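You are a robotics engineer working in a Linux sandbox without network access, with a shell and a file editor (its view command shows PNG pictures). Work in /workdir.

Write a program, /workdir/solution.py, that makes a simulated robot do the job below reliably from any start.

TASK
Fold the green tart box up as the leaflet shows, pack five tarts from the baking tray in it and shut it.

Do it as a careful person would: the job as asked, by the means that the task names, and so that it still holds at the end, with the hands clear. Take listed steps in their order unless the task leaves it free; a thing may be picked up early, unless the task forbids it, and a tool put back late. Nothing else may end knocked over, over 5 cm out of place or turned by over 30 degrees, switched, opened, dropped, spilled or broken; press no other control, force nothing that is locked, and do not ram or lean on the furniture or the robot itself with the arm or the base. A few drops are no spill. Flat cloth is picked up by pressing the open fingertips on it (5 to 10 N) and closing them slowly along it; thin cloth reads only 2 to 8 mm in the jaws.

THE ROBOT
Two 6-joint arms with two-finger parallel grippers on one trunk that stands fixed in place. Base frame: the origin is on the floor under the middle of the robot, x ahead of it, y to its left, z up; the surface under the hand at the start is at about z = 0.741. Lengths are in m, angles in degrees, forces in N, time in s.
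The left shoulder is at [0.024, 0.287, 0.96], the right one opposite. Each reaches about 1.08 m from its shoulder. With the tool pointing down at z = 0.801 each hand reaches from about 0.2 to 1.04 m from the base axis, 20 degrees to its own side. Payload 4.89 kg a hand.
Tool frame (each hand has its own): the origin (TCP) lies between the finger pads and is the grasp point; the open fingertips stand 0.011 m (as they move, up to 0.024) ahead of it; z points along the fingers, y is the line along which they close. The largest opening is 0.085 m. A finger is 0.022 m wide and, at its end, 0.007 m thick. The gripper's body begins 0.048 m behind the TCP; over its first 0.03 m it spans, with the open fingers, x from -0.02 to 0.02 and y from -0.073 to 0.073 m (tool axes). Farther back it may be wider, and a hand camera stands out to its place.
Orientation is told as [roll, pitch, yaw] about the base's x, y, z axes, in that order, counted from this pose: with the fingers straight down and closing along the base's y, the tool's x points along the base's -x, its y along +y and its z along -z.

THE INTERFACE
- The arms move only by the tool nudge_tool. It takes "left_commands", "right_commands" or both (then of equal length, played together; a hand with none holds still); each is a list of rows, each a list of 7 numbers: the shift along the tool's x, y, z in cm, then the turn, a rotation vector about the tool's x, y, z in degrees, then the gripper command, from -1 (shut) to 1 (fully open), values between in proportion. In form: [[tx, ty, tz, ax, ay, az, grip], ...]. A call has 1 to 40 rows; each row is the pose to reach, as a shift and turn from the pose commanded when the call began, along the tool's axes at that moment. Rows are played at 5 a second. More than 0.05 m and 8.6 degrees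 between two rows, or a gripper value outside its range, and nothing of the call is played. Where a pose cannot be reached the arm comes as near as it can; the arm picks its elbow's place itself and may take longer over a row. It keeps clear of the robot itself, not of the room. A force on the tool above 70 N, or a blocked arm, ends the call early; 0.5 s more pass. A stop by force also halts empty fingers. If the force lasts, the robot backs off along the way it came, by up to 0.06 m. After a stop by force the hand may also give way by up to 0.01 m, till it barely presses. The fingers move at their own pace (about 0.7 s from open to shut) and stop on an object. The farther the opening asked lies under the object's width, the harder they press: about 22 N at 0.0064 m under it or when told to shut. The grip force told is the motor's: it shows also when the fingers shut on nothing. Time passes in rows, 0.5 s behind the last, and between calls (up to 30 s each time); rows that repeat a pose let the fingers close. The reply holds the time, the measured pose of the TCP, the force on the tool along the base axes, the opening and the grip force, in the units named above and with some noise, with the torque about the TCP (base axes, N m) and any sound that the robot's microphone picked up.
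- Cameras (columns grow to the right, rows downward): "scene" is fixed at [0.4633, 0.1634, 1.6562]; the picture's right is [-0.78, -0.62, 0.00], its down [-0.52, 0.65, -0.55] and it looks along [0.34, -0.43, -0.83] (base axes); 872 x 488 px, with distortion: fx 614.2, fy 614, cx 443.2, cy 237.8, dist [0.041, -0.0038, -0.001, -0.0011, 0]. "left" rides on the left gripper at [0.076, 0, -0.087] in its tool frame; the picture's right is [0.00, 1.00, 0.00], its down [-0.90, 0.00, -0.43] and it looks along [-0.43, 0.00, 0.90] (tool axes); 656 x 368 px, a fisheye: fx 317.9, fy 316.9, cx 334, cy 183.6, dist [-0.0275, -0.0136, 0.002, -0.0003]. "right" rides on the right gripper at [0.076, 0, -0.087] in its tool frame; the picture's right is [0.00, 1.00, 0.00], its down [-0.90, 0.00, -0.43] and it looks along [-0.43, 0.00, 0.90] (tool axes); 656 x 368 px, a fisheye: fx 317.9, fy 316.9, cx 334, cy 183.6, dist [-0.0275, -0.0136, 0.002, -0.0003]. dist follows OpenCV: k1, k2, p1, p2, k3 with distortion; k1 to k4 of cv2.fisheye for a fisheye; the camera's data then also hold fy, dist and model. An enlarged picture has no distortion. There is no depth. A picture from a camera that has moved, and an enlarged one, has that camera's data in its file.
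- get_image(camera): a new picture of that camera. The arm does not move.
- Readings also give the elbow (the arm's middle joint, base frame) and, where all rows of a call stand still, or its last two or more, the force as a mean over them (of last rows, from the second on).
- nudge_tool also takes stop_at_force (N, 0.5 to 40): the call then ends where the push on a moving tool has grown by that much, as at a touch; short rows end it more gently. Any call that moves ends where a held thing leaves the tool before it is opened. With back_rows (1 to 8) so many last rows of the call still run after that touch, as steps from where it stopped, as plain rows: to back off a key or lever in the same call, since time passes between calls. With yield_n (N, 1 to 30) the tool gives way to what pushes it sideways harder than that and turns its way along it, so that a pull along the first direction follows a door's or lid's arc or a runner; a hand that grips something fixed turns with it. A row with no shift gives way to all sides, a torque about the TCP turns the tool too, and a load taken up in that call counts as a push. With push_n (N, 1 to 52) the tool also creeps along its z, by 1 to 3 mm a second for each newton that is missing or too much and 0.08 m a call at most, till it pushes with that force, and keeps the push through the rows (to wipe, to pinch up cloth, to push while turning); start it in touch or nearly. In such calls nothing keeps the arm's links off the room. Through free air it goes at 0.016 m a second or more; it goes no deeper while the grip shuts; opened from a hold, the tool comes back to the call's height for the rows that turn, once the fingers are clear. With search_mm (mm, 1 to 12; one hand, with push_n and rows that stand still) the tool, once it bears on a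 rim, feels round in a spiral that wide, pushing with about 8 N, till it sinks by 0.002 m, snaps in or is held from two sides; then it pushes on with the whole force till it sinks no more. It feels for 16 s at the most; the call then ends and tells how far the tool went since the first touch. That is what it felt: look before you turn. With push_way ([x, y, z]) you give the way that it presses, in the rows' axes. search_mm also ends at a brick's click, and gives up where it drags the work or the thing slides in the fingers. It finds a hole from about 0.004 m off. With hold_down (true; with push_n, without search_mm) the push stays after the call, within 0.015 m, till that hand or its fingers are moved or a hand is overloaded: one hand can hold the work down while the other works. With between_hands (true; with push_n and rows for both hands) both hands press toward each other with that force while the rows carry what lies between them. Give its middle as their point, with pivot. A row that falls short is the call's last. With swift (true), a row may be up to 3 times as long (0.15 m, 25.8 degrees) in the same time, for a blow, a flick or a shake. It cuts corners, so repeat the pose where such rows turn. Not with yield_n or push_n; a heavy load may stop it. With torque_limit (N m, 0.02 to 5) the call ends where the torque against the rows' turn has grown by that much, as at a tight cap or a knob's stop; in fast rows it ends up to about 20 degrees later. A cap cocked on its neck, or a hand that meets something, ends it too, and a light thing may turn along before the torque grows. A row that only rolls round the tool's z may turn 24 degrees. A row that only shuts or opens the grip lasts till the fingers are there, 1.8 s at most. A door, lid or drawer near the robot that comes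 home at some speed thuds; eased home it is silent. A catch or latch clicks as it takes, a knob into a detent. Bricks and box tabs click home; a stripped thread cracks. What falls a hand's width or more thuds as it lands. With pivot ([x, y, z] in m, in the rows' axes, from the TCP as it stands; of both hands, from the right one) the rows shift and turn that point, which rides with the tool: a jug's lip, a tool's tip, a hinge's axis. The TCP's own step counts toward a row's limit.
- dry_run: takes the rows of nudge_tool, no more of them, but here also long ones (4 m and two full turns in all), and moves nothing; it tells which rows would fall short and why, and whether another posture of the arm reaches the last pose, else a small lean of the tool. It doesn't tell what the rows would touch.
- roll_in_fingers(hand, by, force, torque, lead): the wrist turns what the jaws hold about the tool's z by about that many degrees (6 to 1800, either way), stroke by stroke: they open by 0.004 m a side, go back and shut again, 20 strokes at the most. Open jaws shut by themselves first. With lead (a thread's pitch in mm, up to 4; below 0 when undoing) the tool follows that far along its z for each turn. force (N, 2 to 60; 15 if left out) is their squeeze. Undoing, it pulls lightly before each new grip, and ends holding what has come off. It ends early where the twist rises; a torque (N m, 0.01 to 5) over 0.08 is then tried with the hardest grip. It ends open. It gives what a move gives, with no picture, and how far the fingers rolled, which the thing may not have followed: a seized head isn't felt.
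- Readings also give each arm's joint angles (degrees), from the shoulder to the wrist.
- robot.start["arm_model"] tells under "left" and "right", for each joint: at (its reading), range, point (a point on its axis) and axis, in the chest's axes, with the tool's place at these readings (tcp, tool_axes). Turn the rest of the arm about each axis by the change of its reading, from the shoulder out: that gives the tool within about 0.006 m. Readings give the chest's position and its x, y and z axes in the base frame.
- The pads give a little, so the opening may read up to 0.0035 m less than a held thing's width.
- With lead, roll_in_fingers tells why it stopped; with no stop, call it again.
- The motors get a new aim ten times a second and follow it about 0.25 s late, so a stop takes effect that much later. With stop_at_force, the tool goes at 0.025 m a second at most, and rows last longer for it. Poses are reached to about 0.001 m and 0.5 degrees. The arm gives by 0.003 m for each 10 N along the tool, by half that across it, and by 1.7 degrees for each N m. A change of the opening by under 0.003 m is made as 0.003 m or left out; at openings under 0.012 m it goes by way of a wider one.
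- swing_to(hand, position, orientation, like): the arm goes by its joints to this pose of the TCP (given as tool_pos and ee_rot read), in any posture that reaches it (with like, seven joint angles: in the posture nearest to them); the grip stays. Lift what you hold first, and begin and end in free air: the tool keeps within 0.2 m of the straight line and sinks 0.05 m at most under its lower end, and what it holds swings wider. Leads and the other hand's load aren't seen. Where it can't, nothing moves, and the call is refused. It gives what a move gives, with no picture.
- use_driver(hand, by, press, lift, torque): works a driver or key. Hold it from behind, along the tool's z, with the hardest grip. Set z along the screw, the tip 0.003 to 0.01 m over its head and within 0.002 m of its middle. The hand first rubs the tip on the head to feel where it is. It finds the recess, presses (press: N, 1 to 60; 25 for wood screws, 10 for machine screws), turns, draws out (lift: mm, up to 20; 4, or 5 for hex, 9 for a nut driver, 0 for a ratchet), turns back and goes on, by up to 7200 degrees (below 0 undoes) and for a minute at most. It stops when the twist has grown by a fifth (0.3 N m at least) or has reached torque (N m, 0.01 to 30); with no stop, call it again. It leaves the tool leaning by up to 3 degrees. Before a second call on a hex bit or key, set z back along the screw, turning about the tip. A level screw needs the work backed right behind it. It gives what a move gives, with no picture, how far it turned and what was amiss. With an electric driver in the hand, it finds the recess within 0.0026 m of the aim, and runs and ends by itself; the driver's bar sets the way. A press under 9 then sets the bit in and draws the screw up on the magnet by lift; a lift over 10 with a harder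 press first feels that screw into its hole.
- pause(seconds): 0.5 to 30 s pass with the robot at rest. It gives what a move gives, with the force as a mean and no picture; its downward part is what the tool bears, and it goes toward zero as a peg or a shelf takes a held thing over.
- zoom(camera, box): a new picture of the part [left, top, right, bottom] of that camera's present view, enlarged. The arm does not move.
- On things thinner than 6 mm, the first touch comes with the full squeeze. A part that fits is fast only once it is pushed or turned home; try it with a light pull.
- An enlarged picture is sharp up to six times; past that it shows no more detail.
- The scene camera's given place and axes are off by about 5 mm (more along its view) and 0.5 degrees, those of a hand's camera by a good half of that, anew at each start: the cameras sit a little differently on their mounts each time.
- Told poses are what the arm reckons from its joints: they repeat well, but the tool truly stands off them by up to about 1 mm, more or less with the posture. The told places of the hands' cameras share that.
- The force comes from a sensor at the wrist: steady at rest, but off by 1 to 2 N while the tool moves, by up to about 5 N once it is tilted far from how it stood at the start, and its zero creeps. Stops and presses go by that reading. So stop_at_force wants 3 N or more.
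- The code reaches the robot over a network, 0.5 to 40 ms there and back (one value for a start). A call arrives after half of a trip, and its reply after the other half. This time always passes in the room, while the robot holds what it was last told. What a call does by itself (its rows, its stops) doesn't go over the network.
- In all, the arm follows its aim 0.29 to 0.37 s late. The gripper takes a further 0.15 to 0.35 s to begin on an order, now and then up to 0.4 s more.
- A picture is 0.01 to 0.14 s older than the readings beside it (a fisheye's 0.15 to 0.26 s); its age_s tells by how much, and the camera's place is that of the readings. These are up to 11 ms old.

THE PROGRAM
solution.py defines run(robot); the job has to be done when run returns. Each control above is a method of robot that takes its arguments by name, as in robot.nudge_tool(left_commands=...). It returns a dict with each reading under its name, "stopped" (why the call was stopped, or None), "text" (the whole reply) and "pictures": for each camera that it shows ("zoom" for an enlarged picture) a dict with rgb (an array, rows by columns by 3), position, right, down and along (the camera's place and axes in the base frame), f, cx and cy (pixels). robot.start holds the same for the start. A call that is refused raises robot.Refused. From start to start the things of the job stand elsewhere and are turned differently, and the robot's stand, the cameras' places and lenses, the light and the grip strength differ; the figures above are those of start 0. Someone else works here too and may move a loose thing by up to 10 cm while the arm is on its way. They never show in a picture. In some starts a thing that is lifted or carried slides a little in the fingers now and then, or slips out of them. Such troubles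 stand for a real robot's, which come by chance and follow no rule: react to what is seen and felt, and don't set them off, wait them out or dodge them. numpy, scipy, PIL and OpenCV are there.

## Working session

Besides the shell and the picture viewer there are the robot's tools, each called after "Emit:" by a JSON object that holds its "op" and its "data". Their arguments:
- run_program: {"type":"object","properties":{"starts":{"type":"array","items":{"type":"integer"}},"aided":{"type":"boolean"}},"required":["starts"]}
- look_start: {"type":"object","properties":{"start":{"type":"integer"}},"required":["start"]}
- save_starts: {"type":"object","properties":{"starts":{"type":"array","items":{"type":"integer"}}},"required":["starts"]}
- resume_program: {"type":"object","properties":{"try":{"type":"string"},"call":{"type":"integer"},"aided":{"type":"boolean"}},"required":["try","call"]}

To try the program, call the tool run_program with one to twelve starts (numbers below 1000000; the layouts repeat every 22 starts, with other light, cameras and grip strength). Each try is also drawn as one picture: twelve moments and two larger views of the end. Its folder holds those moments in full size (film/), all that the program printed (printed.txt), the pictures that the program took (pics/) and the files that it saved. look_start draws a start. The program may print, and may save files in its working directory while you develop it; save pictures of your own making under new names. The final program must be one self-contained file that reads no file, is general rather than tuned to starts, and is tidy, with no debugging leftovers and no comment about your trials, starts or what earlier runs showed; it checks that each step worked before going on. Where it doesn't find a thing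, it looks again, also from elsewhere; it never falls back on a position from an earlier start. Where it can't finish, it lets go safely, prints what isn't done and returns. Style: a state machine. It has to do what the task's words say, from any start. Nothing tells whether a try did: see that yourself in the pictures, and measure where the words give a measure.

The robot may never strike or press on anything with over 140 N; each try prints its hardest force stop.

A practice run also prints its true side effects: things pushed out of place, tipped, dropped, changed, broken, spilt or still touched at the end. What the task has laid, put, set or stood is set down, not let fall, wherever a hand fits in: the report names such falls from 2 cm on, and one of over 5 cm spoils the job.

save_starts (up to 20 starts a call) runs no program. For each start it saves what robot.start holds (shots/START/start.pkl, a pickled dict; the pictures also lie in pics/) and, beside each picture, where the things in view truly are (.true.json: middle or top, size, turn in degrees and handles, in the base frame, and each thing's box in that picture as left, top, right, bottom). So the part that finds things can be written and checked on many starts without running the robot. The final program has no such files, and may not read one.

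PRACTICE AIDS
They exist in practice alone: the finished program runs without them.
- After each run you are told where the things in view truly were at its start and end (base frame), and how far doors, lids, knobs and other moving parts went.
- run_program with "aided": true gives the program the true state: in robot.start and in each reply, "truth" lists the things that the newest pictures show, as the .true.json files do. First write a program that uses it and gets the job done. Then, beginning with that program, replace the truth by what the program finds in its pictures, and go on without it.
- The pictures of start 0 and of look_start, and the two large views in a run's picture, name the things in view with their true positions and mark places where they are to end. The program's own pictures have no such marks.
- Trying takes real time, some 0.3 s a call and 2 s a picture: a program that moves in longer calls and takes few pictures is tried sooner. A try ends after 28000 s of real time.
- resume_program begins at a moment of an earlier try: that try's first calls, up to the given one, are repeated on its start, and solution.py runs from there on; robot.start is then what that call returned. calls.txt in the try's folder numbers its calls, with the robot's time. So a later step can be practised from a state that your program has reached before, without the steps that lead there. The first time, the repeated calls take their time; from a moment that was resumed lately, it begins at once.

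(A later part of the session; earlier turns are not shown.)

```bash
cd /workdir && cat src/4_job.py
```

```text
# ---------------------------------------------------------------- the job

INSET = 100.0                    # the middle of the base is kept this far from the table's edge
LEFTMOST = -160.0                # and no farther left than this, for the right arm's reach
LEFT_MOUNT = np.array([60.0, 420.0, 960.0])
UPRIGHT = tool(-Z, X)            # fingers down, camera toward the robot
ACROSS = tool(-Z, Y)             # fingers down, camera toward the lid
FROM_FRONT = leaning(40, Y, -Y)
FROM_BACK = leaning(35, -Y, Y)


class Bench:
    """What is known of the table and the box, and the moves that all steps share."""

    def __init__(self, robot):
        self.robot, self.hands = robot, Hands(robot)
        self.mounts = {camera: np.zeros(6) for camera in MOUNT_ERROR}
        self.box = self.edge = None
        self.seen = {}

    def view(self, camera):
        picture = self.robot.get_image(camera=camera)['pictures'][camera]
        self.seen[camera] = View(camera, picture, self.mounts[camera])
        return self.seen[camera]

    def expect(self, angles):
        self.box = self.box.having(angles)

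    def look(self, doubts=()):
        """Find the box anew; the panels in doubt may stand at any angle. Returns its shift."""
        views = [self.view(LEFT), self.view(RIGHT)]
        for lost in (False, True):
            box = search(self.box, views, (140, 140), 45, 10) if lost else self.box
            box = fit(box, views, self.slack(box))
            for name in doubts:
                box = scan(box, views, name, range(-40 if name.endswith(' ear') else 0, 121, 4))
            box = fit(box, views, self.slack(box), reaches=(5, 3))
            if is_there(box, views):
                corners = [(0, -HALF_Y, 0), (0, HALF_Y, 0)]
                shift = np.linalg.norm(box.world(corners) - self.box.world(corners), axis=1).max()
                self.box = box
                return shift
        raise Setback('the box is not seen')

    @staticmethod
    def slack(box):
        """How far each value may be off. Flat panels stay flat; folded ears don't show."""
        loose = [name for name in PANELS
                 if box[name] and not (name.endswith(' ear') and box[name] > 45)]
        return {'x': 10, 'y': 10, 'yaw': 4, **dict.fromkeys(loose, 4)}

    def require(self, name, low, high):
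        if not low <= self.box[name] <= high:
            raise Setback(f'the {name} stands at {self.box[name]:.0f} degrees')

    def lane(self):
        """The frame that the box would have if it stood square to the table's edge."""
        return self.edge.beside(-INSET, self.edge.local(self.box.origin)[1])

    def park(self):
        """Bring both hands up, to where their cameras see the box and the table before it."""
        lane, ways = self.lane(), {}
        for hand, x, y, tilt in ((LEFT, -10, -220, 0), (RIGHT, -50, 170, 14)):
            goal = lane.pose((x, y, 290), leaning(tilt, X, X), OPEN)
            aim = self.hands.aim[hand]
            ways[hand] = [shifted(aim, max(goal.at[2] - 110 - aim.at[2], 0) * Z), goal]
        self.hands.travel(**ways)

    def hover(self, hand, point, axes, opening=0.0):
        """Bring a hand near its work, and see that the box is still where it was."""
        self.hands.travel(**{hand: [self.box.pose(point, axes, opening)]})
        if self.look() > 20:
            raise Setback('the box has moved')

    def hold(self, hand, x, y, axes, opening, force):
        """Hold the base down with one hand."""
        self.hover(hand, (x, y, 100), axes, opening)
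        self.bear_down(hand, x, y, axes, opening, force)

    def bear_down(self, hand, x, y, axes, opening, force):
        if not self.hands.touch(hand, self.box.pose((x, y, 18), axes, opening), 12, 5):
            self.hands.touch(hand, self.box.pose((x, y, 0), axes, opening), 5, 3)
        if self.box.local(self.hands.tip(hand))[2] > 25:
            raise Setback('something is in the way over the base')
        self.hands.press(hand, force)
        if self.look() > 20:
            raise Setback('the box has moved')

    def workplace(self):
        """Where the box should stand: square to the table's edge, and clear of the tray."""
        lane = self.lane()
        x, y, _ = find_clutter(self.seen[LEFT], lane).T
        middle, corners = (240, 180) if self.box['front wall'] < 30 else (135, 120)
        clear = y + np.where(np.abs(x) < 105, middle, corners)
        return lane.beside(y=clear.max(initial=lane.origin[1] - LEFTMOST))

    def square_up(self):
        """Bring the box to its workplace unless it stands there. Needs a look from the park."""
        for _ in range(6):
            goal = self.workplace()
            x, y, _ = goal.local(self.box.origin)
            if abs(x) < 9 and -10 < y < 22 and abs(wrapped(self.box.yaw - goal.yaw)) < 4:
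                return
            if self.box['near side'] > 60:
                self.carry(goal)
            else:
                self.drag(goal)
            self.park()
            self.look()
        raise Setback('the box does not come to its workplace')

    def drag(self, goal):
        """Slide the blank under two fingertips. It only turns while it slides: hence a detour."""
        spot = (0, HALF_Y + WALL / 2, CARD)
        self.hover(RIGHT, spot + 90 * Z, ACROSS, OPEN)
        self.hands.move(RIGHT, [self.box.pose(spot + 12 * Z, ACROSS, OPEN)] * 2)
        self.hands.touch(RIGHT, self.box.pose(spot - 5 * Z, ACROSS, OPEN), 5, 3)
        start, end = self.hands.aim[RIGHT], goal.pose(spot, ACROSS, OPEN)
        end.at[2] = start.at[2]
        swing = wrapped(goal.yaw - self.box.yaw)
        detour = Pose((start.at + end.at) / 2 + min(2.5 * abs(swing), 80) * goal.axes[:, 1],
                      turn(Z, swing / 2) @ start.axes, OPEN)
        self.hands.press(RIGHT, 14, [start] * 6 + [detour, end], keep=False, step=10, swing=3)
        self.hands.withdraw(RIGHT, 30)
        self.box = self.box.placed(goal)

    def take_side(self):
        """Take the near side between the right hand's fingers. Returns where, and how."""
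        axes = turn(Y, 90 - min(self.box['near side'] + 5, 90)) @ leaning(20, -Y, Y)
        self.hover(RIGHT, (HALF_X + 8, 20, 100), axes, 50)
        spot = np.array([HALF_X, 20, 20]) - 20 * axes[0, 2] * X
        self.hands.move(RIGHT, [self.box.pose(spot - 45 * axes[:, 2], axes, 50)] * 2)
        if self.hands.touch(RIGHT, self.box.pose(spot, axes, 50), 8, 5):
            raise Setback('the fingers do not get round the near side')
        self.clasp(RIGHT, 1, 6)
        return spot, axes

    def clasp(self, hand, thinnest, thickest):
        self.hands.set_opening(hand, 0)
        if not thinnest < self.hands.pose(hand).opening < thickest:
            raise Setback(f'the {hand} hand has not got the card')

    def firmly(self, hand, poses, **options):
        """Move a hand that holds something."""
        if self.hands.move(hand, poses, **options) == 'slip':
            raise Setback(f'the {hand} hand lost its hold')

    def carry(self, goal):
        spot, axes = self.take_side()
        self.firmly(RIGHT, [goal.pose(spot, axes)] * 2, step=10, swing=3)
        self.box = self.box.placed(goal)
        self.hands.set_opening(RIGHT, 36)
        self.hands.withdraw(RIGHT, 60)

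    def let_go(self):
        """Open what holds card, and draw both hands back along their fingers."""
        for hand in (LEFT, RIGHT):
            self.hands.sync(hand)
            pose = self.hands.pose(hand)
            if 1 < pose.opening < 55:
                self.hands.set_opening(hand, pose.opening + 14)
            self.hands.withdraw(hand, 70, -pose.axes[:, 2])
```

```bash
cd /workdir && cat src/5_steps.py
```

```text
# Where the tarts go, in packing order, and how far the fingers lean to reach each place.
SLOTS = ((-36, 48, 30), (36, 48, 30), (0, 4, 25), (-36, -40, 20), (36, -40, 20))


class Job(Bench):
    """The state machine. Each state ends with the hands parked and a look at its result."""

    STATES = ('survey', 'raise_sides', 'fold_back_ears', 'fold_front_ears', 'raise_front_wall',
              'roll_front_wall', 'fold_lid', 'pack_tarts', 'shut_lid')
    TRIES = 4

    def __init__(self, robot):
        super().__init__(robot)
        self.to_do = list(self.STATES)
        self.setbacks = Counter()

    def run(self):
        shaken = False
        while self.to_do and self.setbacks[self.to_do[0]] < self.TRIES:
            state = self.to_do[0]
            try:
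                if shaken:
                    self.recover(state)
                self.enter(state)
                self.to_do.pop(0)
                shaken = False
            except (Setback, self.robot.Refused) as trouble:
                print(f'{state}: {trouble}')
                self.setbacks[state] += 1
                shaken = True
        if self.to_do:
            self.let_go()
            print('Not done:', ', '.join(self.to_do).replace('_', ' '))
        else:
            print('Done: the box is folded, holds five tarts and is shut.')

    def enter(self, state):
        getattr(self, state)()

    def recover(self, state):
        self.let_go()
        if self.edge:
            self.park()
            self.look()

    # -- finding things

    def survey(self):
        """Find the blank and the table, and learn how the cameras sit on their mounts."""
        hands, spread = self.hands, {'x': 30, 'y': 30, 'yaw': 10}
        views = [self.view(camera) for camera in (LEFT, RIGHT, SCENE)]
        box = search(Box({'x': 780, 'y': -150, 'z': 741, 'yaw': 180}), views, (200, 400), 90, 20)
        middle = box.world((0, 80, 0))[1]
        views = []
        for camera in (-Y, Y):
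            hands.travel(**{hand: [Pose(np.array([x, middle + y, 1020]), tool(-Z, way), OPEN)
                                   for way in (-X, camera)]
                            for hand, x, y in ((LEFT, 680, 370), (RIGHT, 700, -30))})
            views += [self.view(LEFT), self.view(RIGHT)]
        views.append(self.view(SCENE))
        box = fit(search(box, views, (140, 140), 45, 10), views, {**spread, 'z': 10}, True)
        if not all(is_there(box, pair) for pair in (views[:2], views[2:])):
            raise Setback('the blank is not seen')
        hands.travel(right=[box.pose((0, 40, 230), UPRIGHT)])
        views.append(self.view(RIGHT))
        hands.travel(right=[box.pose((0, 40, 25), UPRIGHT)])
        if not hands.touch(RIGHT, box.pose((0, 40, -12), UPRIGHT)):
            raise Setback('the blank is not felt')
        box = box.having({'z': hands.tip(RIGHT)[2] - CARD})
        hands.withdraw(RIGHT, 30)
        self.box = fit(box, views, spread, True, (6, 4, 3, 3))
        self.edge = find_table_edge(views[:4], self.box)
        self.park()
        self.look()

    # -- leaflet step 2: the sides

    def raise_sides(self):
        for name, sx in SIDES.items():
            if self.box[f'{name} side'] < 70:
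                self.square_up()
                self.hold(LEFT, -30 * sx, -40, FROM_FRONT, 50, 35)
                self.raise_side(f'{name} side', sx)
                self.hands.withdraw(LEFT, 70)
                self.expect({f'{name} side': 88, f'{name} front ear': -30, f'{name} back ear': -30})
                self.park()
                self.look(doubts=[f'{name} side'])
                self.require(f'{name} side', 70, 105)

    def raise_side(self, name, sx):
        """Fold a side well past upright, so that it springs back to upright.

        The near side juts out over the table's edge, where a leaning finger gets under it.
        """
        box, hands = self.box, self.hands
        crease = Crease(box, (sx * HALF_X, -10, CARD / 2), sx * X, Z, WALL, 70)
        lean, lowest = (35, -np.inf) if sx > 0 else (0, self.pry_up(crease))

        def under(angle, radius):
            axes = leaning(np.interp(angle, (0, 70), (lean, 0)), -crease.outward, Y)
            point = np.maximum(crease.back(angle, radius), (-np.inf, -np.inf, lowest + 14))
            return box.pose(point, axes, contact=(0, -sx * FINGER, -14))

        if lean:
            hands.travel(right=[shifted(under(0, WALL + 20), 90 * Z), under(0, WALL + 20)])
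        hands.move(RIGHT, [under(angle, np.interp(angle, (15, 60), (WALL - 4, WALL - 1)))
                           for angle in range(0, 91, 5)], step=8)
        fold = [crease.push(angle, 37, ACROSS) for angle in range(66, 163, 6)]
        hands.move(RIGHT, fold[4:] + fold[-1:] * 27)
        hands.move(RIGHT, fold[::-2] + [shifted(fold[0], 80 * Z)])

    def pry_up(self, crease):
        """Lift the edge of a side off the table by a fingertip's friction, till it stays ajar.

        Returns the height at which the fingertip just clears the table.
        """
        box, hands = self.box, self.hands
        corner = (0, -crease.outward[0] * PAD, 0)

        def at(out, height):
            return box.pose(crease.spot * (1, 1, 0) + out * crease.outward + height * Z,
                            ACROSS, contact=corner)

        for depth in (0, 0.8, -0.6, 0.4):
            hands.travel(right=[at(WALL + 5, 80), at(WALL + 5, 80), at(WALL + 5, 6)])
            hands.touch(RIGHT, at(WALL + 5, -4), 3, 1)
            table = min(box.local(hands.tip(RIGHT))[2], 0.8) - depth
            hands.move(RIGHT, [at(WALL + 4, table + 0.3)] * 2)
            hands.touch(RIGHT, at(WALL - 9, table), 4, 1)
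            felt = (box.local(hands.tip(RIGHT, corner)) - crease.spot) @ crease.outward - WALL
            felt = np.clip(felt, -2.5, 1)

            def on_edge(angle, overlap):
                point = crease.back(angle, WALL - overlap) - crease.spot
                return at(point @ crease.outward + felt, point[2] + table + 1)

            hands.move(RIGHT, [on_edge(-1, 3.5), on_edge(-1, 4.5)]
                       + [on_edge(angle, min(6.5, 4.5 + angle / 5)) for angle in range(3, 46, 5)])
            if np.linalg.norm(hands.force(RIGHT)) > 4:
                hands.move(RIGHT, [on_edge(*stage) for stage in
                                   ((30, 5), (22, 1), (18, -5), (15, -12), (2, -12))], step=8)
                return table + 0.7
        raise Setback('the fingertip slips off the edge of the side')

    # -- leaflet step 3: the ears

    def fold_back_ears(self):
        self.square_up()
        self.hold(LEFT, 0, -60, FROM_FRONT, 50, 20)
        self.fold_ears('back', 1, RIGHT, ACROSS, LEFT)

    def fold_front_ears(self):
        self.square_up()
        self.hold(RIGHT, 0, 45, FROM_BACK, 0, 20)
        self.fold_ears('front', -1, LEFT, leaning(28, Y - X, X - Y), RIGHT)

    def fold_ears(self, end, sy, hand, axes, holder):
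        names = {side: f'{side} {end} ear' for side in ('far', 'near')}
        for side, name in names.items():
            if self.box[name] < 60:
                self.fold_ear(side, sy, hand, axes)
                self.expect({name: 80})
        self.hands.withdraw(holder, 70)
        self.park()
        self.look(doubts=names.values())
        for name in names.values():
            self.require(name, 60, 125)

    def fold_ear(self, side, sy, hand, axes):
        sx, angle = SIDES[side], self.box[f'{side} side']
        wall = Crease(self.box, (sx * HALF_X, sy * EAR_Y, CARD / 2), sx * X, Z, WALL, 0)
        crease = Crease(self.box, wall.spot + 24 * wall.along(angle), sy * Y,
                        wall.along(angle + 90), EAR, 25)
        fold = [crease.push(angle, 40, axes) for angle in np.linspace(-55, 155, 29)]
        self.hands.travel(**{hand: [shifted(fold[0], 80 * Z)] * 2 + [fold[0]]})
        self.hands.move(hand, fold + fold[-1:] * 4)
        self.hands.move(hand, fold[:15:-2] + [shifted(fold[16], 80 * Z)])

    # -- leaflet step 4: the front wall

    def raise_front_wall(self):
        """Tip the box up by its near side, put a finger under the wall's end and fold it up."""
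        hands, axes = self.hands, leaning(40, Y, Y)
        self.square_up()
        spot, grip = self.take_side()
        wedge = [self.box.pose((45, y, z), axes, contact=(-HALF_WIDTH, 0, 0))
                 for y, z in ((-250, 120), (-250, 50), (-212, 5), (-203, 2))]
        hands.travel(left=wedge[:2])
        self.firmly(RIGHT, [self.box.pose(spot + (-4, 0, 40), grip)], step=10)
        hands.move(LEFT, wedge[2:], step=12)
        self.firmly(RIGHT, [self.box.pose(spot + (0, 0, 8), grip)], step=10)
        hands.set_opening(RIGHT, 50)
        hands.withdraw(RIGHT, 70)
        hands.travel(right=[self.box.pose((0, 30, 85), FROM_BACK, 40)])
        self.expect({'front wall': 8, 'wall top': 3, 'inner wall': 3})
        self.bear_down(RIGHT, 0, 30, FROM_BACK, 40, 25)
        crease = Crease(self.box, (45, -HALF_Y, CARD / 2), -Y, Z, WALL, 70)

        def under(angle, radius):
            return self.box.pose(crease.back(angle, radius), axes, contact=(HALF_WIDTH, 0, 0))

        fold = ((22, 97), (35, 94), (50, 90), (60, 80), (70, 52), (80, 42)) + ((90, 40),) * 10
        hands.move(LEFT, [under(*stage) for stage in fold], step=8)
        hands.move(LEFT, [under(60, 60), under(30, 80), under(28, 145)], step=20)
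        self.expect({'front wall': 42})
        hands.withdraw(RIGHT, 70)
        self.park()
        self.look(doubts=['front wall'])
        self.require('front wall', 30, 95)

    # -- leaflet steps 5 and 6: the wall top and the inner wall

    def roll_front_wall(self):
        """Roll the wall over the ears, push its tabs into their slots and press them home."""
        hands = self.hands
        self.square_up()
        self.hold(RIGHT, 0, 30, FROM_BACK, 40, 45)
        self.straighten_sides()

        def finger(y, z, tilt, face):
            axes = turn(Y, 20) @ leaning(tilt, Y, -Y)
            return self.box.pose((0, y, z), axes, contact=(-face * HALF_WIDTH, -PAD, 0))

        hands.travel(left=[finger(-200, 125, 15, 1), finger(-200, 80, 15, 1)])
        path = [finger(y, z, 15, 1) for y, z in
                ((-185, 52), (-150, 62), (-125, 75), (-105, 85), (-95, 90))]
        top = Crease(self.box, (0, -HALF_Y, WALL + CARD / 2), Z, Y, WALL, 70)
        path += [finger(*top.back(angle, 44)[1:], 15 - angle / 6, 1) for angle in range(10, 91, 10)]
        inner = Crease(self.box, top.spot + 6.8 * Y, Y, -Z, WALL, 70)
        path += [finger(*inner.back(angle, radius)[1:], -angle / 20, -1) for angle, radius in
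                 ((0, 22), (15, 28), (30, 33), (45, 35), (60, 35), (70, 35))]
        hands.move(LEFT, path, step=5)
        # The wall's edge scrapes over the base, and would jam unless the finger keeps rising.
        hands.move(LEFT, [finger(-69, 15, -8, -1), finger(-71, 8, -8, -1)], step=3)
        hands.move(LEFT, [finger(-78, 8, -8, -1), finger(-108, 26, -8, -1)], step=1.5,
                   stop_at_force=38)
        hands.move(LEFT, [finger(y, z, 0, -1) for y, z in ((-68, 20), (-52, 50), (-56, 110))],
                   step=10)
        self.expect({'front wall': 90, 'wall top': 80, 'inner wall': 100})
        hands.travel(left=[finger(-80, 120, 0, 0)])
        self.look(doubts=['front wall'])
        self.require('front wall', 80, 100)
        hands.travel(left=[finger(-EAR_Y, 65, 0, 0)])
        hands.touch(LEFT, finger(-EAR_Y, 45, 0, 0), 5)
        for force in (15, 28, 42):
            if hands.clicks < 2:
                hands.press(LEFT, force, [hands.aim[LEFT]] * 12)
        hands.withdraw(LEFT, 50)
        hands.withdraw(RIGHT, 70)
        self.expect({'wall top': 90, 'inner wall': 90, 'near front ear': 90, 'far front ear': 90})
        self.park()
        self.look(doubts=['front wall'])
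        self.require('front wall', 80, 100)

    def straighten_sides(self):
        """Push both sides upright, so that the ears' tops lie under the wall top's crease."""
        axes = tool((-0.3, 0.5, -1), -Y)
        for sx in (-1, 1):
            above, beside, against = (self.box.pose((sx * x - 3, -50, z), axes)
                                      for x, z in ((118, 115), (118, 35), (92, 35)))
            self.hands.travel(left=[above, above, beside])
            self.hands.move(LEFT, [against] * 4 + [beside, above], step=8)

    # -- leaflet steps 7 and 8: the back wall, the wings and the flap

    def lid_grip(self, wall, lid, flap=0.0, depth=157.5, opening=0.0, pitch=0.0):
        """The right hand's pose on the lid's end, its fingertips depth from the lid's hinge."""
        def way(angle):
            return cos(angle) * Y + sin(angle) * Z

        end = (0, HALF_Y, CARD / 2) + WALL * way(wall) + LID * way(wall + lid)
        along = way(wall + lid + flap)
        return self.pitched(pitch, end + (depth - LID) * along, tool(-along, X), opening)

    def pitched(self, pitch, point, axes, opening):
        """A pose on the box while that is tipped up on its front edge."""
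        pivot, tip = (0, -HALF_Y - CARD / 2, 0), turn(X, pitch)
        return self.box.pose(pivot + tip @ np.subtract(point, pivot), tip @ axes, opening)

    def fold_lid(self):
        self.square_up()
        self.take_lid()
        self.raise_back_wall()
        self.fold_wings()
        self.fold_flap()
        self.park()
        self.look(doubts=['back wall', 'lid'])

    def take_lid(self):
        """Tip the box up by its front wall, so that the right hand gets round the lid's end."""
        hands, axes = self.hands, leaning(20, -X, X)

        def wall_grip(pitch, opening=0.0):
            return self.pitched(pitch, (0, -EAR_Y, 25), axes, opening)

        self.hover(LEFT, (20, -EAR_Y, 100), axes, 40)
        if hands.touch(LEFT, wall_grip(0, 40), 8, 5):
            raise Setback('the fingers do not get round the front wall')
        self.clasp(LEFT, 6, 14)
        hands.travel(right=[self.lid_grip(0, 0, depth=265, opening=60, pitch=30)])
        self.firmly(LEFT, [wall_grip(pitch) for pitch in range(0, 31, 3)])
        grip = self.lid_grip(0, 0, opening=60, pitch=30)
        if hands.touch(RIGHT, self.lid_grip(0, 0, opening=60, pitch=29.2), 8, 5):
            raise Setback("the fingers do not get round the lid's end")
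        hands.move(RIGHT, [grip])
        self.clasp(RIGHT, 1, 6)
        lowered = range(0, 31, 3)
        if hands.play({LEFT: [wall_grip(30 - angle) for angle in lowered],
                       RIGHT: [self.lid_grip(0.3 * angle, 0.8 * angle, pitch=30 - angle)
                               for angle in lowered]}):
            raise Setback('the box slipped out of the fingers')
        self.expect({'back wall': 10, 'lid': 23})
        hands.set_opening(LEFT, 40)
        hands.withdraw(LEFT, 80)

    def raise_back_wall(self):
        """Swing the lid up while pulling on it, so that the back wall's crease does the folding."""
        hands = self.hands
        self.hold(LEFT, 0, 50, leaning(35, Y, X), 0, 30)
        for start, end, rest in ((33, 50, 4), (50, 70, 4), (70, 90, 4), (90, 105, 20)):
            swing = [self.lid_grip(angle - 20, 20) for angle in np.linspace(start, end, 8)]
            self.firmly(RIGHT, swing + swing[-1:] * rest,
                        push_n=10, push_way=[0, 0, -1], hold_down=True)
        self.firmly(RIGHT, [self.lid_grip(80, 22)] + [self.lid_grip(68, 22)] * 2)
        hands.sync(RIGHT)
        self.firmly(RIGHT, [self.lid_grip(68, 22)] * 2)
        self.expect({'back wall': 68, 'lid': 22})
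        hands.withdraw(LEFT, 120, unit(Z - 0.5 * Y))

    def fold_wings(self):
        """With the lid held upright, turn each wing toward the left hand, which folds it."""
        home, lid_y = self.box, HALF_Y + WALL * cos(68)
        self.fold_wing('near', home.beside(y=lid_y))
        for x, y, yaw in ((-30, 35, 10), (-90, 20, 50), (-90, -20, 78)):
            lid = home.beside(x, lid_y + y, yaw)
            self.box = self.box.placed(lid.beside(y=-lid_y))
            self.firmly(RIGHT, [self.lid_grip(68, 22)], step=20, swing=5)
        self.fold_wing('far', lid)
        self.hands.travel(left=[home.pose((60, -260, 260), UPRIGHT)])
        for x, y, yaw in ((-90, 20, 50), (-30, 35, 10), (0, 20, 0)):
            self.box = self.box.placed(home.beside(x, lid_y + y, yaw).beside(y=-lid_y))
            self.firmly(RIGHT, [self.lid_grip(68, 22)], step=20, swing=5)

    def fold_wing(self, side, lid):
        sx = SIDES[side]
        crease = Crease(lid, (sx * LID_HALF, 0, 166), sx * X, -Y, WING, 70)

        def push(angle, back=0):
            heading = np.interp(angle, (0, 160), (20, 55))
            pose = crease.push(angle, 30, tool((-sx * cos(heading), sin(heading), -0.6), -Z))
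            return shifted(pose, -back * pose.axes[:, 2])

        self.hands.travel(left=[push(-20, 80), push(-20)])
        self.hands.move(LEFT, [push(angle) for angle in np.linspace(-10, 90, 12)])
        self.hands.move(LEFT, [push(angle) for angle in np.linspace(98, 174, 12)] + [push(174)] * 26)
        self.hands.move(LEFT, [push(angle) for angle in np.linspace(174, 75, 10)] + [push(75, 80)])
        self.hands.travel(left=[push(120, 200)])
        self.expect({f'{side} wing': 94})

    def fold_flap(self):
        """Slide the grip onto the flap and bend that. It is left short of square: its spring
        against the inner wall is what keeps the lid shut."""
        hands = self.hands
        hands.move(RIGHT, [self.lid_grip(68, 22, opening=10)] * 2
                   + [self.lid_grip(68, 22, depth=183, opening=10)])
        self.clasp(RIGHT, 1, 6)
        bend = ((40, 10, 10), (15, 20, 30), (5, 25, 60), (0, 25, 90)) + ((0, 25, 115),) * 3
        self.firmly(RIGHT, [self.lid_grip(*stage, depth=183) for stage in bend], step=20)
        ease = ((0, 25, 90), (5, 25, 60), (30, 20, 55), (50, 20, 55))
        self.firmly(RIGHT, [self.lid_grip(*stage, depth=183) for stage in ease], step=20)
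        hands.set_opening(RIGHT, 60)
        hands.withdraw(RIGHT, 80, -hands.aim[RIGHT].axes[:, 2])
        self.expect({'back wall': 37, 'lid': 8, 'flap': 58})

    # -- packing

    def pack_tarts(self):
        self.square_up()
        for _ in range(10):
            tarts = find_tarts(self.seen[LEFT], self.box.world((-110, -200, 0)), 330)
            places = [self.box.local(tart)[:2] for tart in tarts]
            free = [slot for slot in SLOTS
                    if all(np.linalg.norm(place - slot[:2]) > 15 for place in places)]
            if not free:
                return
            loose = [tart for tart, place in zip(tarts, places)
                     if all(np.linalg.norm(place - slot[:2]) > 15 for slot in SLOTS)]
            if not loose:
                raise Setback('no more tarts are seen')
            self.pack_tart(min(loose, key=lambda tart: np.linalg.norm(tart - self.box.origin)),
                           *free[0])
            self.park()
            self.look()
        raise Setback('the tarts do not stay in the fingers')

    def pack_tart(self, tart, x, y, tilt):
        hands = self.hands
        heading = turn(Z, max(bearing(tart - LEFT_MOUNT) - 25, -90)) @ X
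        axes, height = leaning(tilt, heading, heading), 8 + HALF_WIDTH * sin(tilt)
        hands.travel(left=[tip_pose(tart + 90 * Z, axes, OPEN)])
        near = find_tarts(self.view(LEFT), tart, 20)
        if not near:
            return
        tart = near[0]
        hands.travel(left=[tip_pose(tart + 42 * Z, axes, 62)])
        hands.touch(LEFT, tip_pose(tart + height * Z, axes, 62), 4, 3)
        grip = tip_pose(tart + height * Z, axes, 42.5)
        hands.move(LEFT, [tip_pose(tart + height * Z, axes, 52)] * 2 + [grip] * 4)
        over = [self.box.pose((x, spot, height + z), leaning(tilt, Y, Y), 42.5)
                for spot, z in ((-135, 60), (y, 60), (y, 10), (y, CARD - TRAY_FLOOR))]
        if not hands.move(LEFT, [shifted(grip, 34 * Z)] + over[:3], step=12, swing=5):
            hands.touch(LEFT, over[3], 4, 3)
        hands.move(LEFT, [tip_pose(hands.tip(LEFT), hands.aim[LEFT].axes, 57)] * 4)
        hands.withdraw(LEFT, 60)

    # -- leaflet step 9: the lid

    def shut_lid(self):
        """Stand the back wall up, roll the finger over its top and so bring the lid down.

        The left hand keeps the box from sliding, and then tucks the flap in behind the front wall.
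        """
        hands = self.hands
        self.square_up()

        def behind(y, z, tilt, contact=(0, 0, 0)):
            return self.box.pose((0, y, z), leaning(tilt, Y, X), contact=contact)

        def rolled(tilt, back=0):
            return behind(HALF_Y + back, 53, tilt, (0, FINGER, -14))

        def front(y, z):
            return self.box.pose((0, y, z), FROM_FRONT, contact=(-HALF_WIDTH, 0, 0))

        hands.travel(right=[behind(250, 330, 0), behind(340, 200, -50)])
        self.hover(LEFT, (0, -110, 110), FROM_FRONT)
        hands.travel(left=[front(-105, 45), front(-94, 38)], right=[behind(320, 40, -50)])
        wall = Crease(self.box, (0, HALF_Y, CARD / 2), Y, Z, WALL, 70)
        lift = [behind(*wall.back(angle, 40)[1:], np.interp(angle, (15, 92), (-50, -25)), (0, PAD, 0))
                for angle in np.linspace(25, 94, 13)]
        hands.move(RIGHT, [behind(220, 50, -50), behind(140, 12, -50), lift[0]], step=15)
        hands.move(RIGHT, lift + lift[-1:] * 15)
        hands.move(RIGHT, [rolled(tilt) for tilt in range(-10, 34, 4)] + [rolled(34)] * 10)
        hands.move(LEFT, [front(-115, 38), front(-115, 102)], step=20)
        hands.move(LEFT, [front(-95, 102), front(-85, 98), front(-78, 94)] + [front(-74, 92)] * 8,
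                   step=4)
        shares = np.linspace(0, 1, 14)
        hands.play({LEFT: [front(-74 - 7 * share, 92 - 30 * share) for share in shares],
                    RIGHT: [rolled(34 + 15 * share) for share in shares]})
        hands.move(LEFT, [front(-110, 69), front(-200, 120)], step=20)
        hands.move(RIGHT, [rolled(57)] * 3, swing=1.5, stop_at_force=20)
        hands.wait(6)
        hands.move(RIGHT, [rolled(45, 0.5), rolled(30, 0.5), rolled(10, 16)], swing=3)
        hands.withdraw(RIGHT, 100)
        self.expect({'back wall': 90, 'lid': 90, 'flap': 90, 'near wing': 90, 'far wing': 90})
        self.park()
        self.look(doubts=['lid'])
        self.require('lid', 85, 100)


def run(robot):
    Job(robot).run()
```

```bash
cd /workdir && cat dev/hook.py dev/build.sh dev/l.sh dev/look.py dev/lib.py dev/mont.py; ls runs | tail -8; ls runs/059_start17 | head -50; nproc; free -g
```

```text
# ================= development hook (not part of the final program)
import pickle, os, sys, traceback, time as _t
np.set_printoptions(precision=1, suppress=True, linewidth=200)
_AB={'right side':'near side','left side':'far side','right front ear':'near front ear','left front ear':'far front ear','right back ear':'near back ear','left back ear':'far back ear','right lid wing':'near wing','left lid wing':'far wing','lid flap':'flap'}
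_SH={'near side':'NS','far side':'FS','near front ear':'NF','far front ear':'FF','near back ear':'NB','far back ear':'FB','front wall':'FW','wall top':'WT','inner wall':'IW','back wall':'BW','lid':'LID','near wing':'NW','far wing':'FWG','flap':'FL'}
_PIV={'near side':(86.5,0),'far side':(-86.5,0),'front wall':(0,-91.5),'back wall':(0,91.5)}
_log=open('log.txt','w',buffering=1); _print=print
def print(*a): _print(*a); _print('>>',*a,file=_log)
def log(*a): _print(*a,file=_log)
def agreement(box,views): return sum(np.exp(-(view.edges(box, 6)[2] / 2.5) ** 2).sum() for view in views)
class _Spy:
    def __init__(s,r,n=0): s._r=r; s.n=n; s.start=r.start; s.Refused=r.Refused; s.A={}; s.pose=None; s.job=None; s.tarts=[]; s.tilt=0; s.eat(r.start)
    def eat(s,r):
        T=r.get('truth') or []; P=[];Q=[]; b=None; ch=[]
        for t in T:
            k=t['name'][15:]; k=_AB.get(k,k)
            if 'now' in t:
                if abs(t['now']-s.A.get(k,0))>=1.5: ch.append('%s%.0f'%(_SH[k],t['now']))
                s.A[k]=t['now']
            if k in _PIV: P.append(_PIV[k]);Q.append(t['pivot'][:2])
            if t['name']=='green tart box': b=t; P.append((0,0));Q.append(t['centre'][:2])
        tt=[t for t in T if t['name']=='tart']
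        if tt: s.tarts=1000*np.array([t['centre'] for t in tt])
        if b:
            P=np.array(P,float);Q=1000*np.array(Q); yaw=b['yaw']; s.tilt=b['tilt']
            if len(P)>3:
                a=(P-P.mean(0))@[1,1j];q=(Q-Q.mean(0))@[1,1j]; yaw=np.degrees(np.angle((q*a.conj()).sum()))
            s.pose=Frame(np.r_[Q.mean(0)-turn(Z,yaw)[:2,:2]@P.mean(0),1000*b['centre'][2]-1.5],yaw%360)
        return ch
    def __getattr__(s,k):
        f=getattr(s._r,k)
        def call(**kw):
            s.n+=1; r=f(**kw); ch=s.eat(r); j=s.job
            fr=[x for x in traceback.extract_stack()[:-1] if hasattr(Job,x.name) and x.name not in('run','enter','view','firmly')]
            o='%d %s:%d'%(s.n,fr[-1].name,fr[-1].lineno) if fr else str(s.n)
            if k=='nudge_tool' and j and j.box:
                h=Hands.__new__(Hands); h.reply=r; h.tare=j.hands.tare; B=s.pose or j.box
                for hand in (LEFT,RIGHT):
                    if hand+'_commands' in kw: o+=' %s(%.1f %.1f %.1f)w%.1f/%.1f F(%.0f %.0f %.0f)'%(hand[0].upper(),*B.local(h.tip(hand))[:2],h.tip(hand)[2]-j.box['z'],h.pose(hand).opening,h.squeeze(hand),*(h.force(hand)@B.axes))
                if s.pose: o+=' d(%.0f %.0f %.0f t%d)'%(*j.box.local(B.origin)[:2],wrapped(B.yaw-j.box.yaw),s.tilt)
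            if k!='get_image' or ch: log(o,*ch,(lambda t:'TOUCH' if 'as was asked' in t else 'SLIP' if 'held thing' in t else t)(r.get('stopped') or ''),r.get('heard') or '')
            return r
        return call
def _patch(cls,name):
    def deco(new):
        old=getattr(cls,name); setattr(cls,name,lambda self,*a,**k: new(old,self,*a,**k))
    return deco
@_patch(Hands,'fell_short')
def _(old,self,hand,d):
    if d>8: print('SHORT',self.robot.n,hand,'%.0f'%d)
    log('SHORT',hand,self.pose(hand).at-self.aim[hand].at,self.reply[hand+'_joint angles'],[l for l in self.reply['text'].split('\n') if not l.startswith(('left','right','chest','clock'))]); return old(self,hand,d)
@_patch(Hands,'play')
def _(old,self,paths,**k):
    if TRACE and any(TRACE in (x.line or '') for x in traceback.extract_stack()[:-2]):
        for i in range(0,len(list(paths.values())[0]),2):
            r=old(self,{h:p[i:i+2] for h,p in paths.items()},**k)
            if r: return r
        return None
    return old(self,paths,**k)
@_patch(Bench,'look')
def _(old,self,*a,**k):
    s=self.robot; before=dict(self.box.values)
    try: return old(self,*a,**k)
    finally:
        pickle.dump((before,self.box.values,self.mounts,dict(s.A),s.pose and (*s.pose.origin,s.pose.yaw),a,{q:list(v) for q,v in k.items()}),open('look_%03d.pkl'%s.n,'wb'))
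        o='  LOOK %d (%.0f %.0f %.1f)'%(s.n,*self.box.origin[:2],self.box.yaw)
        if s.pose: o+=' err(%.1f %.1f %.1f|%.1f)'%(*s.pose.local(self.box.origin),wrapped(self.box.yaw-s.pose.yaw))
        V=[self.seen[LEFT],self.seen[RIGHT]]; M=[cv2.erode(v.faces(self.box)[1],np.ones((5,5))) for v in V]
        o+=' w%.1f%% ag%.0f/%d'%(100*sum((m*v.wood).sum() for m,v in zip(M,V))/(1+sum((m*v.card).sum() for m,v in zip(M,V))),agreement(self.box,V),sum(len(v.outline(self.box)[0]) for v in V))
        log(o,*['%s%.0f'%(_SH[n],self.box[n])+('/%.0f'%s.A[n] if n in s.A else '') for n in _SH if (abs(self.box[n]-s.A[n])>3 if n in s.A else self.box[n])])
class _Halt(BaseException): pass
def _mark(self,tag):
    d={k:v for k,v in self.__dict__.items() if k not in('robot','hands','box','edge','seen')}
    H=self.hands
    pickle.dump((d,self.box and self.box.values,self.edge and (self.edge.origin,self.edge.yaw),{c:v.picture for c,v in self.seen.items()},{h:tuple(p) for h,p in H.aim.items()},H.tare,{k:v for k,v in H.reply.items() if k!='pictures'},H.clicks),open('state_%03d.pkl'%self.robot.n,'wb'))
    log('=====',tag,self.robot.n,'t=%.0f'%H.reply['clock'],*['%s%.0f'%(_SH[n],v) for n,v in self.robot.A.items() if abs(v)>0.9])
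@_patch(Job,'enter')
def _(old,self,state):
    _mark(self,state)
    if state==STOP: raise _Halt
    return old(self,state)
def run(robot):
    spy=_Spy(robot,RESUME[1] if RESUME else 0); t0=_t.time()
    if RESUME:
        d,box,edge,pics,aim,tare,reply,clicks=pickle.load(open('/workdir/runs/%s/state_%03d.pkl'%RESUME,'rb'))
        spy.start=reply; job=Job(spy); state=d['to_do'][0]; job.__dict__.update(d); job.box=Box(box); job.edge=Frame(*edge)
        job.to_do=list(Job.STATES)[list(Job.STATES).index(state):]; job.setbacks=Counter()
        job.seen={c:View(c,p,job.mounts[c]) for c,p in pics.items()}; job.hands.aim={h:Pose(*p) for h,p in aim.items()}; job.hands.tare=tare; job.hands.clicks=clicks
    else: job=Job(spy)
    spy.job=job
    if TRIES: job.TRIES=TRIES
    try: job.run()
    except _Halt: pass
    _mark(job,'end'); print('calls',spy.n,'real %.0f'%(_t.time()-t0),*['%s%.0f'%(_SH[n],v) for n,v in spy.A.items() if abs(v)>0.9])
#!/bin/bash
# usage: dev/build.sh [STOP_STATE|-] [TRIES|0] [RUN CALL]
cd /workdir; cat src/[1-9]_*.py dev/hook.py > solution.py
echo "STOP='$1'; TRIES=${2:-0}" >> solution.py
if [ -n "$3" ]; then echo "RESUME=('$3',$4)" >> solution.py; else echo "RESUME=None" >> solution.py; fi
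echo "TRACE=\"$TRACE\"" >> solution.py
python3 -m py_compile solution.py
#!/bin/bash
# l.sh RUN FROMCALL [TOCALL] : compact log
awk -v a=$2 -v b=${3:-99999} '{n=($1 ~ /^[0-9]+$/)?$1:n} n>=a && n<=b' /workdir/runs/$1*/log.txt | grep -v -E '^[0-9]+ (park|hover|hold|let_go):.*t0\) *(TOUCH|SLIP)? *$' | sed -E 's/ d\(-?[01] -?[01] -?0 t0\)//; s/w0\.0\/[0-9.]+//; s/ +$//; s/-0 /0 /g'
# usage: look.py RUN CALL [fit]  -> overlay of the look that ended at CALL
exec(open('/workdir/dev/lib.py').read())
import os
def load_look(run,n):
    run=glob.glob(f'/workdir/runs/{run}*')[0]
    before,after,mounts,A,pose,a,k=pickle.load(open(f'{run}/look_{n:03d}.pkl','rb'))
    cams=(LEFT,RIGHT)
    calls=[l for l in open(run+'/calls.txt') if l.split() and l.split()[0].rstrip(':').isdigit()]
    idx=[int(l.split()[0].rstrip(':')) for l in calls if 'get_image' in l or 'zoom' in l]
    files=[f for f in sorted(glob.glob(run+'/pics/*.png')) if not os.path.basename(f).startswith('000')]
    views=[]
    for c in cams:
        f=[f for f,i in zip(files,idx) if i<=n and f.endswith(c+'.png')][-1]
        views.append(View(c,load(f),mounts[c]))
    return Box(before),Box(after),views,A,pose,k
if __name__=='__main__':
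    ims=[]
    for n in sys.argv[2:]:
        before,after,views,A,pose,k=load_look(sys.argv[1],int(n))
        ims+=[draw(v,after) for v in views]
    tile(ims,3 if len(ims)!=4 and len(ims)>2 else 2,656)
import glob,json,pickle,time,sys
exec(''.join(open(f).read() for f in sorted(glob.glob('/workdir/src/[1-9]_*.py'))))
sys.path.insert(0,'/workdir/dev')
from cam import load
from PIL import Image
np.set_printoptions(precision=2,suppress=True,linewidth=200)
def things(path): return json.load(open(path[:-4]+'.true.json'))['things']
def draw(v,box,scale=2,extra=()):
    im=cv2.resize(np.array(v.picture['rgb']),None,fx=scale,fy=scale,interpolation=cv2.INTER_CUBIC)
    S=lambda p: np.int32(((np.asarray(p)+0.5)*scale-0.5)*16)
    if box is not None:
        for r in v.faces(box)[0]: cv2.polylines(im,[S(r)],True,(255,255,255),1,cv2.LINE_AA,4)
        i,n,o=v.edges(box,3); P=np.vstack(v.faces(box)[0])[i]
        for p,e in zip(P,o): cv2.circle(im,tuple(map(int,S(p))),24,(255,0,0) if abs(e)>1 else (0,0,255),-1,cv2.LINE_AA,4)
    for r in extra: cv2.polylines(im,[S(v.project(np.array(r)))],False,(255,0,255),1,cv2.LINE_AA,4)
    return im
def tile(ims,cols,w):
    h=int(w*368/656); ims=[cv2.resize(i,(w,h),interpolation=cv2.INTER_AREA) for i in ims]
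    while len(ims)%cols: ims.append(ims[0]*0)
    Image.fromarray(np.vstack([np.hstack(ims[i:i+cols]) for i in range(0,len(ims),cols)])).save('/tmp/m.png')
import sys, numpy as np
from PIL import Image, ImageDraw
def mont(files, out, cols=2, w=None):
    ims=[Image.open(f).convert('RGB') for f in files]
    w=w or ims[0].width; h=int(ims[0].height*w/ims[0].width)
    rows=(len(ims)+cols-1)//cols
    M=Image.new('RGB',(cols*w,rows*h))
    for i,(im,f) in enumerate(zip(ims,files)):
        im=im.resize((w,h),Image.LANCZOS); ImageDraw.Draw(im).text((3,3),f.split('/')[-1],fill=(255,255,0))
        M.paste(im,(i%cols*w,i//cols*h))
    M.save(out)
if __name__=='__main__':
    mont(sys.argv[3:],'/tmp/m.png',int(sys.argv[1]),int(sys.argv[2]))
052_start8
053_start17
054_start17
055_start17
056_start17
057_start17
058_start17
059_start17
calls.txt
film
film.png
log.txt
look_144.pkl
look_153.pkl
look_156.pkl
look_161.pkl
look_188.pkl
look_196.pkl
look_199.pkl
look_212.pkl
look_217.pkl
look_250.pkl
look_262.pkl
look_274.pkl
pics
printed.txt
solution.py
state_141.pkl
state_196.pkl
state_250.pkl
state_276.pkl
2
               total        used        free      shared  buff/cache   available
Mem:               3           0           3           0           0           3
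Swap:              0           0           0
```

```bash
cd /workdir && dev/l.sh runs/059_start17 250 | cut -c1-260 | head -80; cat runs/059_start17/printed.txt | tail -20
```

```text
pack_tarts: the box is not seen
Not done: pack tarts, shut lid
calls 276 real 407 IW98 WT81 FB84 NB84 FF90 FW90 BW36 LID7 NF90 NS89 FS89 NW94 FWG95 FL59awk: fatal: cannot open file `/workdir/runs/runs/059_start17*/log.txt' for reading: No such file or directory
```

```bash
cd /workdir && dev/l.sh 059 196 | cut -c1-220
```

```text
  LOOK 199 (673 -265 180.7) err(0.0 0.5 0.4|-0.3) w1.8% ag271/307 NB60/80 WT90/80 IW90/99
200 take_lid:1021 L(-0.5 -88.0 25.8)w40.0/0.1 F(1 0 -0)
201 clasp:699 L(-1.2 -89.0 23.8)w9.7/40.4 F(1 0 0)
202 take_lid:1024 R(1.1 339.4 251.0)w60.1/0.1 F(1 0 1)
203 take_lid:1025 L(-0.8 -91.3 24.2)w9.7/39.6 F(0 0 0) d(1 -10 0 t29)
204 take_lid:1027 R(0.7 259.8 191.9)w60.1/0.0 F(0 0 -0) d(1 -10 0 t30) LID-2
205 take_lid:1029 R(0.8 256.4 197.2)w60.1/0.0 F(0 0 -1) d(1 -10 0 t30)
206 clasp:699 R(0.7 251.6 194.2)w2.8/34.4 F(0 0 -1) d(1 -10 0 t30) LID0
207 take_lid:1032 L(-1.2 -89.3 25.8)w9.7/40.4 F(0 3 -1) R(0.5 270.7 94.7)w3.2/34.5 F(0 -3 -0) d(1 2 0 t1) FL2 LID19
208 take_lid:1037 L(-0.1 -92.4 26.9)w40.5/0.1 F(0 1 -0) d(1 4 0 t1)
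209 take_lid:1038 L(-0.3 -92.2 107.3)w40.5/0.1 F(1 0 -0) d(1 4 0 t1)
210 hover:631 L(-0.2 45.6 100.3) F(0 0 -0) d(1 4 0 t1) BW11
  LOOK 212 (672 -267 181.0) err(0.7 -2.2 -1.6|0.3) w1.3% ag231/380 NB60/80 WT92/81 IW90/98 BW14/11
213 bear_down:641 L(0.6 48.3 17.5) F(0 0 0) d(-1 2 0 t1)
214 bear_down:642 L(0.4 48.4 5.0) F(-1 0 2) d(-1 3 0 t0) BW13 TOUCH
215 bear_down:645 L(0.8 48.2 4.1) F(5 -4 21) d(-1 3 0 t0)
  LOOK 217 (672 -271 180.9) err(1.3 0.9 0.4|0.1) w0.2% ag147/334 NB60/80 WT90/81 IW90/98 BW16/13 LID16/20
218 raise_back_wall:1046 R(0.1 231.7 145.3)w3.2/34.7 F(-3 -8 -4) d(-2 3 -1 t0) BW36 NB84 FB84 LID13
219 raise_back_wall:1046 R(0.3 173.2 185.0)w3.2/34.8 F(-4 -5 -8) d(-2 4 -1 t0) BW57 NB87 FB87
220 raise_back_wall:1046 R(0.3 105.6 201.7)w3.2/34.8 F(-5 0 -10) d(-2 4 -1 t0) BW76 NB88 FB88 LID14
221 raise_back_wall:1046 R(2.8 55.3 200.0)w3.2/34.7 F(-7 3 -20) d(-2 2 0 t1) BW90 NB90 FB90
222 raise_back_wall:1048 R(0.8 105.3 206.2)w3.2/34.0 F(-5 -3 -24) d(-1 3 0 t1) BW78 LID9
223 raise_back_wall:1050 R(0.9 107.4 206.5)w3.2/34.9 F(-5 -4 -23) d(-1 3 0 t1)
224 raise_back_wall:1052 L(1.7 90.2 95.5) F(0 -1 -0) d(-1 12 0 t4) FL0 LID12 BW74
225 fold_wing:1077 L(101.2 136.2 166.1) F(4 -2 2) d(1 11 1 t4) LID14 BW73
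226 fold_wing:1078 L(94.2 81.7 165.3) F(2 4 -1) d(-4 4 -2 t4) FL1 NW78 BW71
227 fold_wing:1079 L(54.2 82.8 165.2) F(0 -3 -1) d(0 13 1 t4) FL0 NW161
228 fold_wing:1080 L(149.1 32.2 207.1) F(-3 0 -1) d(3 11 0 t4) NW94
229 fold_wing:1081 L(186.8 -56.0 268.1) F(-3 0 -1) d(4 11 0 t4)
230 fold_wings:1061 R(-3.0 103.0 209.1)w2.8/34.9 F(0 0 -1) d(3 9 1 t2)
231 fold_wings:1061 R(-5.0 102.2 209.1)w2.8/34.8 F(0 1 -1) d(6 10 0 t2)
232 fold_wings:1061 R(-5.3 103.8 208.6)w2.8/35.2 F(1 1 -2) d(7 8 1 t2)
233 fold_wing:1077 L(-110.0 142.7 167.8) F(-2 2 -0) d(8 7 0 t2)
234 fold_wing:1078 L(-102.7 86.8 165.2) F(-2 3 0) d(15 1 3 t2) FWG76
235 fold_wing:1079 L(-60.6 87.0 165.1) F(-1 -4 1) d(9 9 0 t2) FWG163
236 fold_wing:1080 L(-158.4 37.0 206.5) F(3 0 -0) d(6 8 0 t2) FWG95
237 fold_wing:1081 L(-197.1 -49.9 268.7) F(2 -1 -0) d(6 8 0 t2)
238 fold_wings:1063 L(-318.7 -116.2 260.1) F(1 1 -0) d(6 7 0 t2)
239 fold_wings:1066 R(-6.2 104.0 209.3)w2.8/34.3 F(0 0 -1) d(7 8 1 t2)
240 fold_wings:1066 R(-5.1 102.4 210.2)w2.8/35.0 F(-1 0 -1) d(5 10 0 t2)
241 fold_wings:1066 R(-3.8 102.5 209.4)w2.8/34.4 F(-1 1 -1) d(4 10 1 t2)
242 fold_flap:1088 R(-0.3 149.4 235.2)w9.9/0.2 F(0 0 -2) d(1 -37 1 t8) FL3 LID11 BW59
243 clasp:699 R(-0.7 108.7 235.3)w3.2/18.5 F(0 1 -1) d(1 3 0 t6) LID14 BW68
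244 fold_flap:1092 R(-0.0 293.5 87.8)w3.2/17.5 F(-1 1 0) d(1 2 0 t15) FL114 BW26 FB82 NB82
SHORT right [ 1.8 -3.3  6.7] [-8.9, 39.8, 0.0, 104.1, 155.9, 139.2, -15.8] []
245 fold_flap:1094 R(-1.3 189.5 209.4)w2.8/17.8 F(-2 1 -2) d(1 -13 0 t2) FL59 LID10 BW55 FB86 NB86
246 fold_flap:1095 R(0.3 185.9 213.9)w60.1/0.0 F(-1 1 -2) d(1 -13 0 t0) LID7 BW37 FB84 NB84
247 fold_flap:1096 R(-0.6 139.7 279.0)w59.6/0.1 F(-1 0 -2) d(1 -13 0 t0)
  LOOK 250 (671 -278 181.2) err(-0.4 -0.1 0.4|0.2) w0.1% ag328/365 NB60/84 FB80/84 WT90/81 IW90/98 FL56/60
===== pack_tarts 250 t=532 IW98 WT81 FB84 NB84 FF90 FW90 BW37 LID7 NF90 NS89 FS89 NW94 FWG95 FL60
251 pack_tart:1124 L(-136.5 -179.0 90.4)w84.8/0.0 F(0 0 1)
253 pack_tart:1129 L(-136.8 -178.3 41.6)w62.0/0.1 F(0 0 -0)
254 pack_tart:1130 L(-136.7 -177.8 13.3)w62.0/0.1 F(0 0 -0)
255 pack_tart:1132 L(-137.5 -177.9 13.9)w43.5/1.5 F(0 1 0) SLIP
256 pack_tart:1135 L(-36.0 48.0 23.6)w43.5/1.1 F(-1 1 -1)
257 pack_tart:1136 L(-36.1 47.9 18.6)w43.5/2.3 F(0 0 0) TOUCH
258 pack_tart:1137 L(-29.3 47.4 18.7)w56.8/0.2 F(0 0 -1) d(-6 1 1 t0)
259 pack_tart:1138 L(-29.5 47.6 78.1)w56.8/0.1 F(0 0 -1) d(-6 1 1 t0)
  LOOK 262 (678 -278 181.9) err(-0.4 -0.2 0.4|-0.1) w2.7% ag320/358 NB60/84 FB80/84 WT90/81 IW90/98 FL54/59
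263 pack_tart:1124 L(-95.2 -271.8 88.6)w82.7/0.1 F(0 0 1)
265 pack_tart:1129 L(-94.4 -273.7 42.2)w62.0/0.0 F(0 0 -1)
266 pack_tart:1130 L(-93.8 -273.7 13.9)w62.0/0.0 F(0 0 -0)
267 pack_tart:1132 L(-94.3 -273.2 13.8)w44.4/3.2 F(0 0 0)
268 pack_tart:1135 L(34.6 48.1 23.6)w44.4/3.5 F(0 0 -0)
269 pack_tart:1136 L(33.9 48.4 17.1)w44.4/3.8 F(-1 0 -0) TOUCH
270 pack_tart:1137 L(28.1 48.7 17.7)w57.5/0.1 F(-1 1 0) d(6 -1 0 t0)
271 pack_tart:1138 L(28.2 48.8 77.6)w57.5/0.1 F(-1 0 -1) d(6 -1 0 t0)
  LOOK 274 (678 -278 181.9) err(-6.4 0.7 0.4|-0.1) w7.8% ag115/351 NB60/84 FB80/84 WT90/81 IW90/98 FL54/59
>> pack_tarts: the box is not seen
>> Not done: pack tarts, shut lid
===== end 276 t=592 IW98 WT81 FB84 NB84 FF90 FW90 BW36 LID7 NF90 NS89 FS89 NW94 FWG95 FL59
>> calls 276 real 407 IW98 WT81 FB84 NB84 FF90 FW90 BW36 LID7 NF90 NS89 FS89 NW94 FWG95 FL59
```

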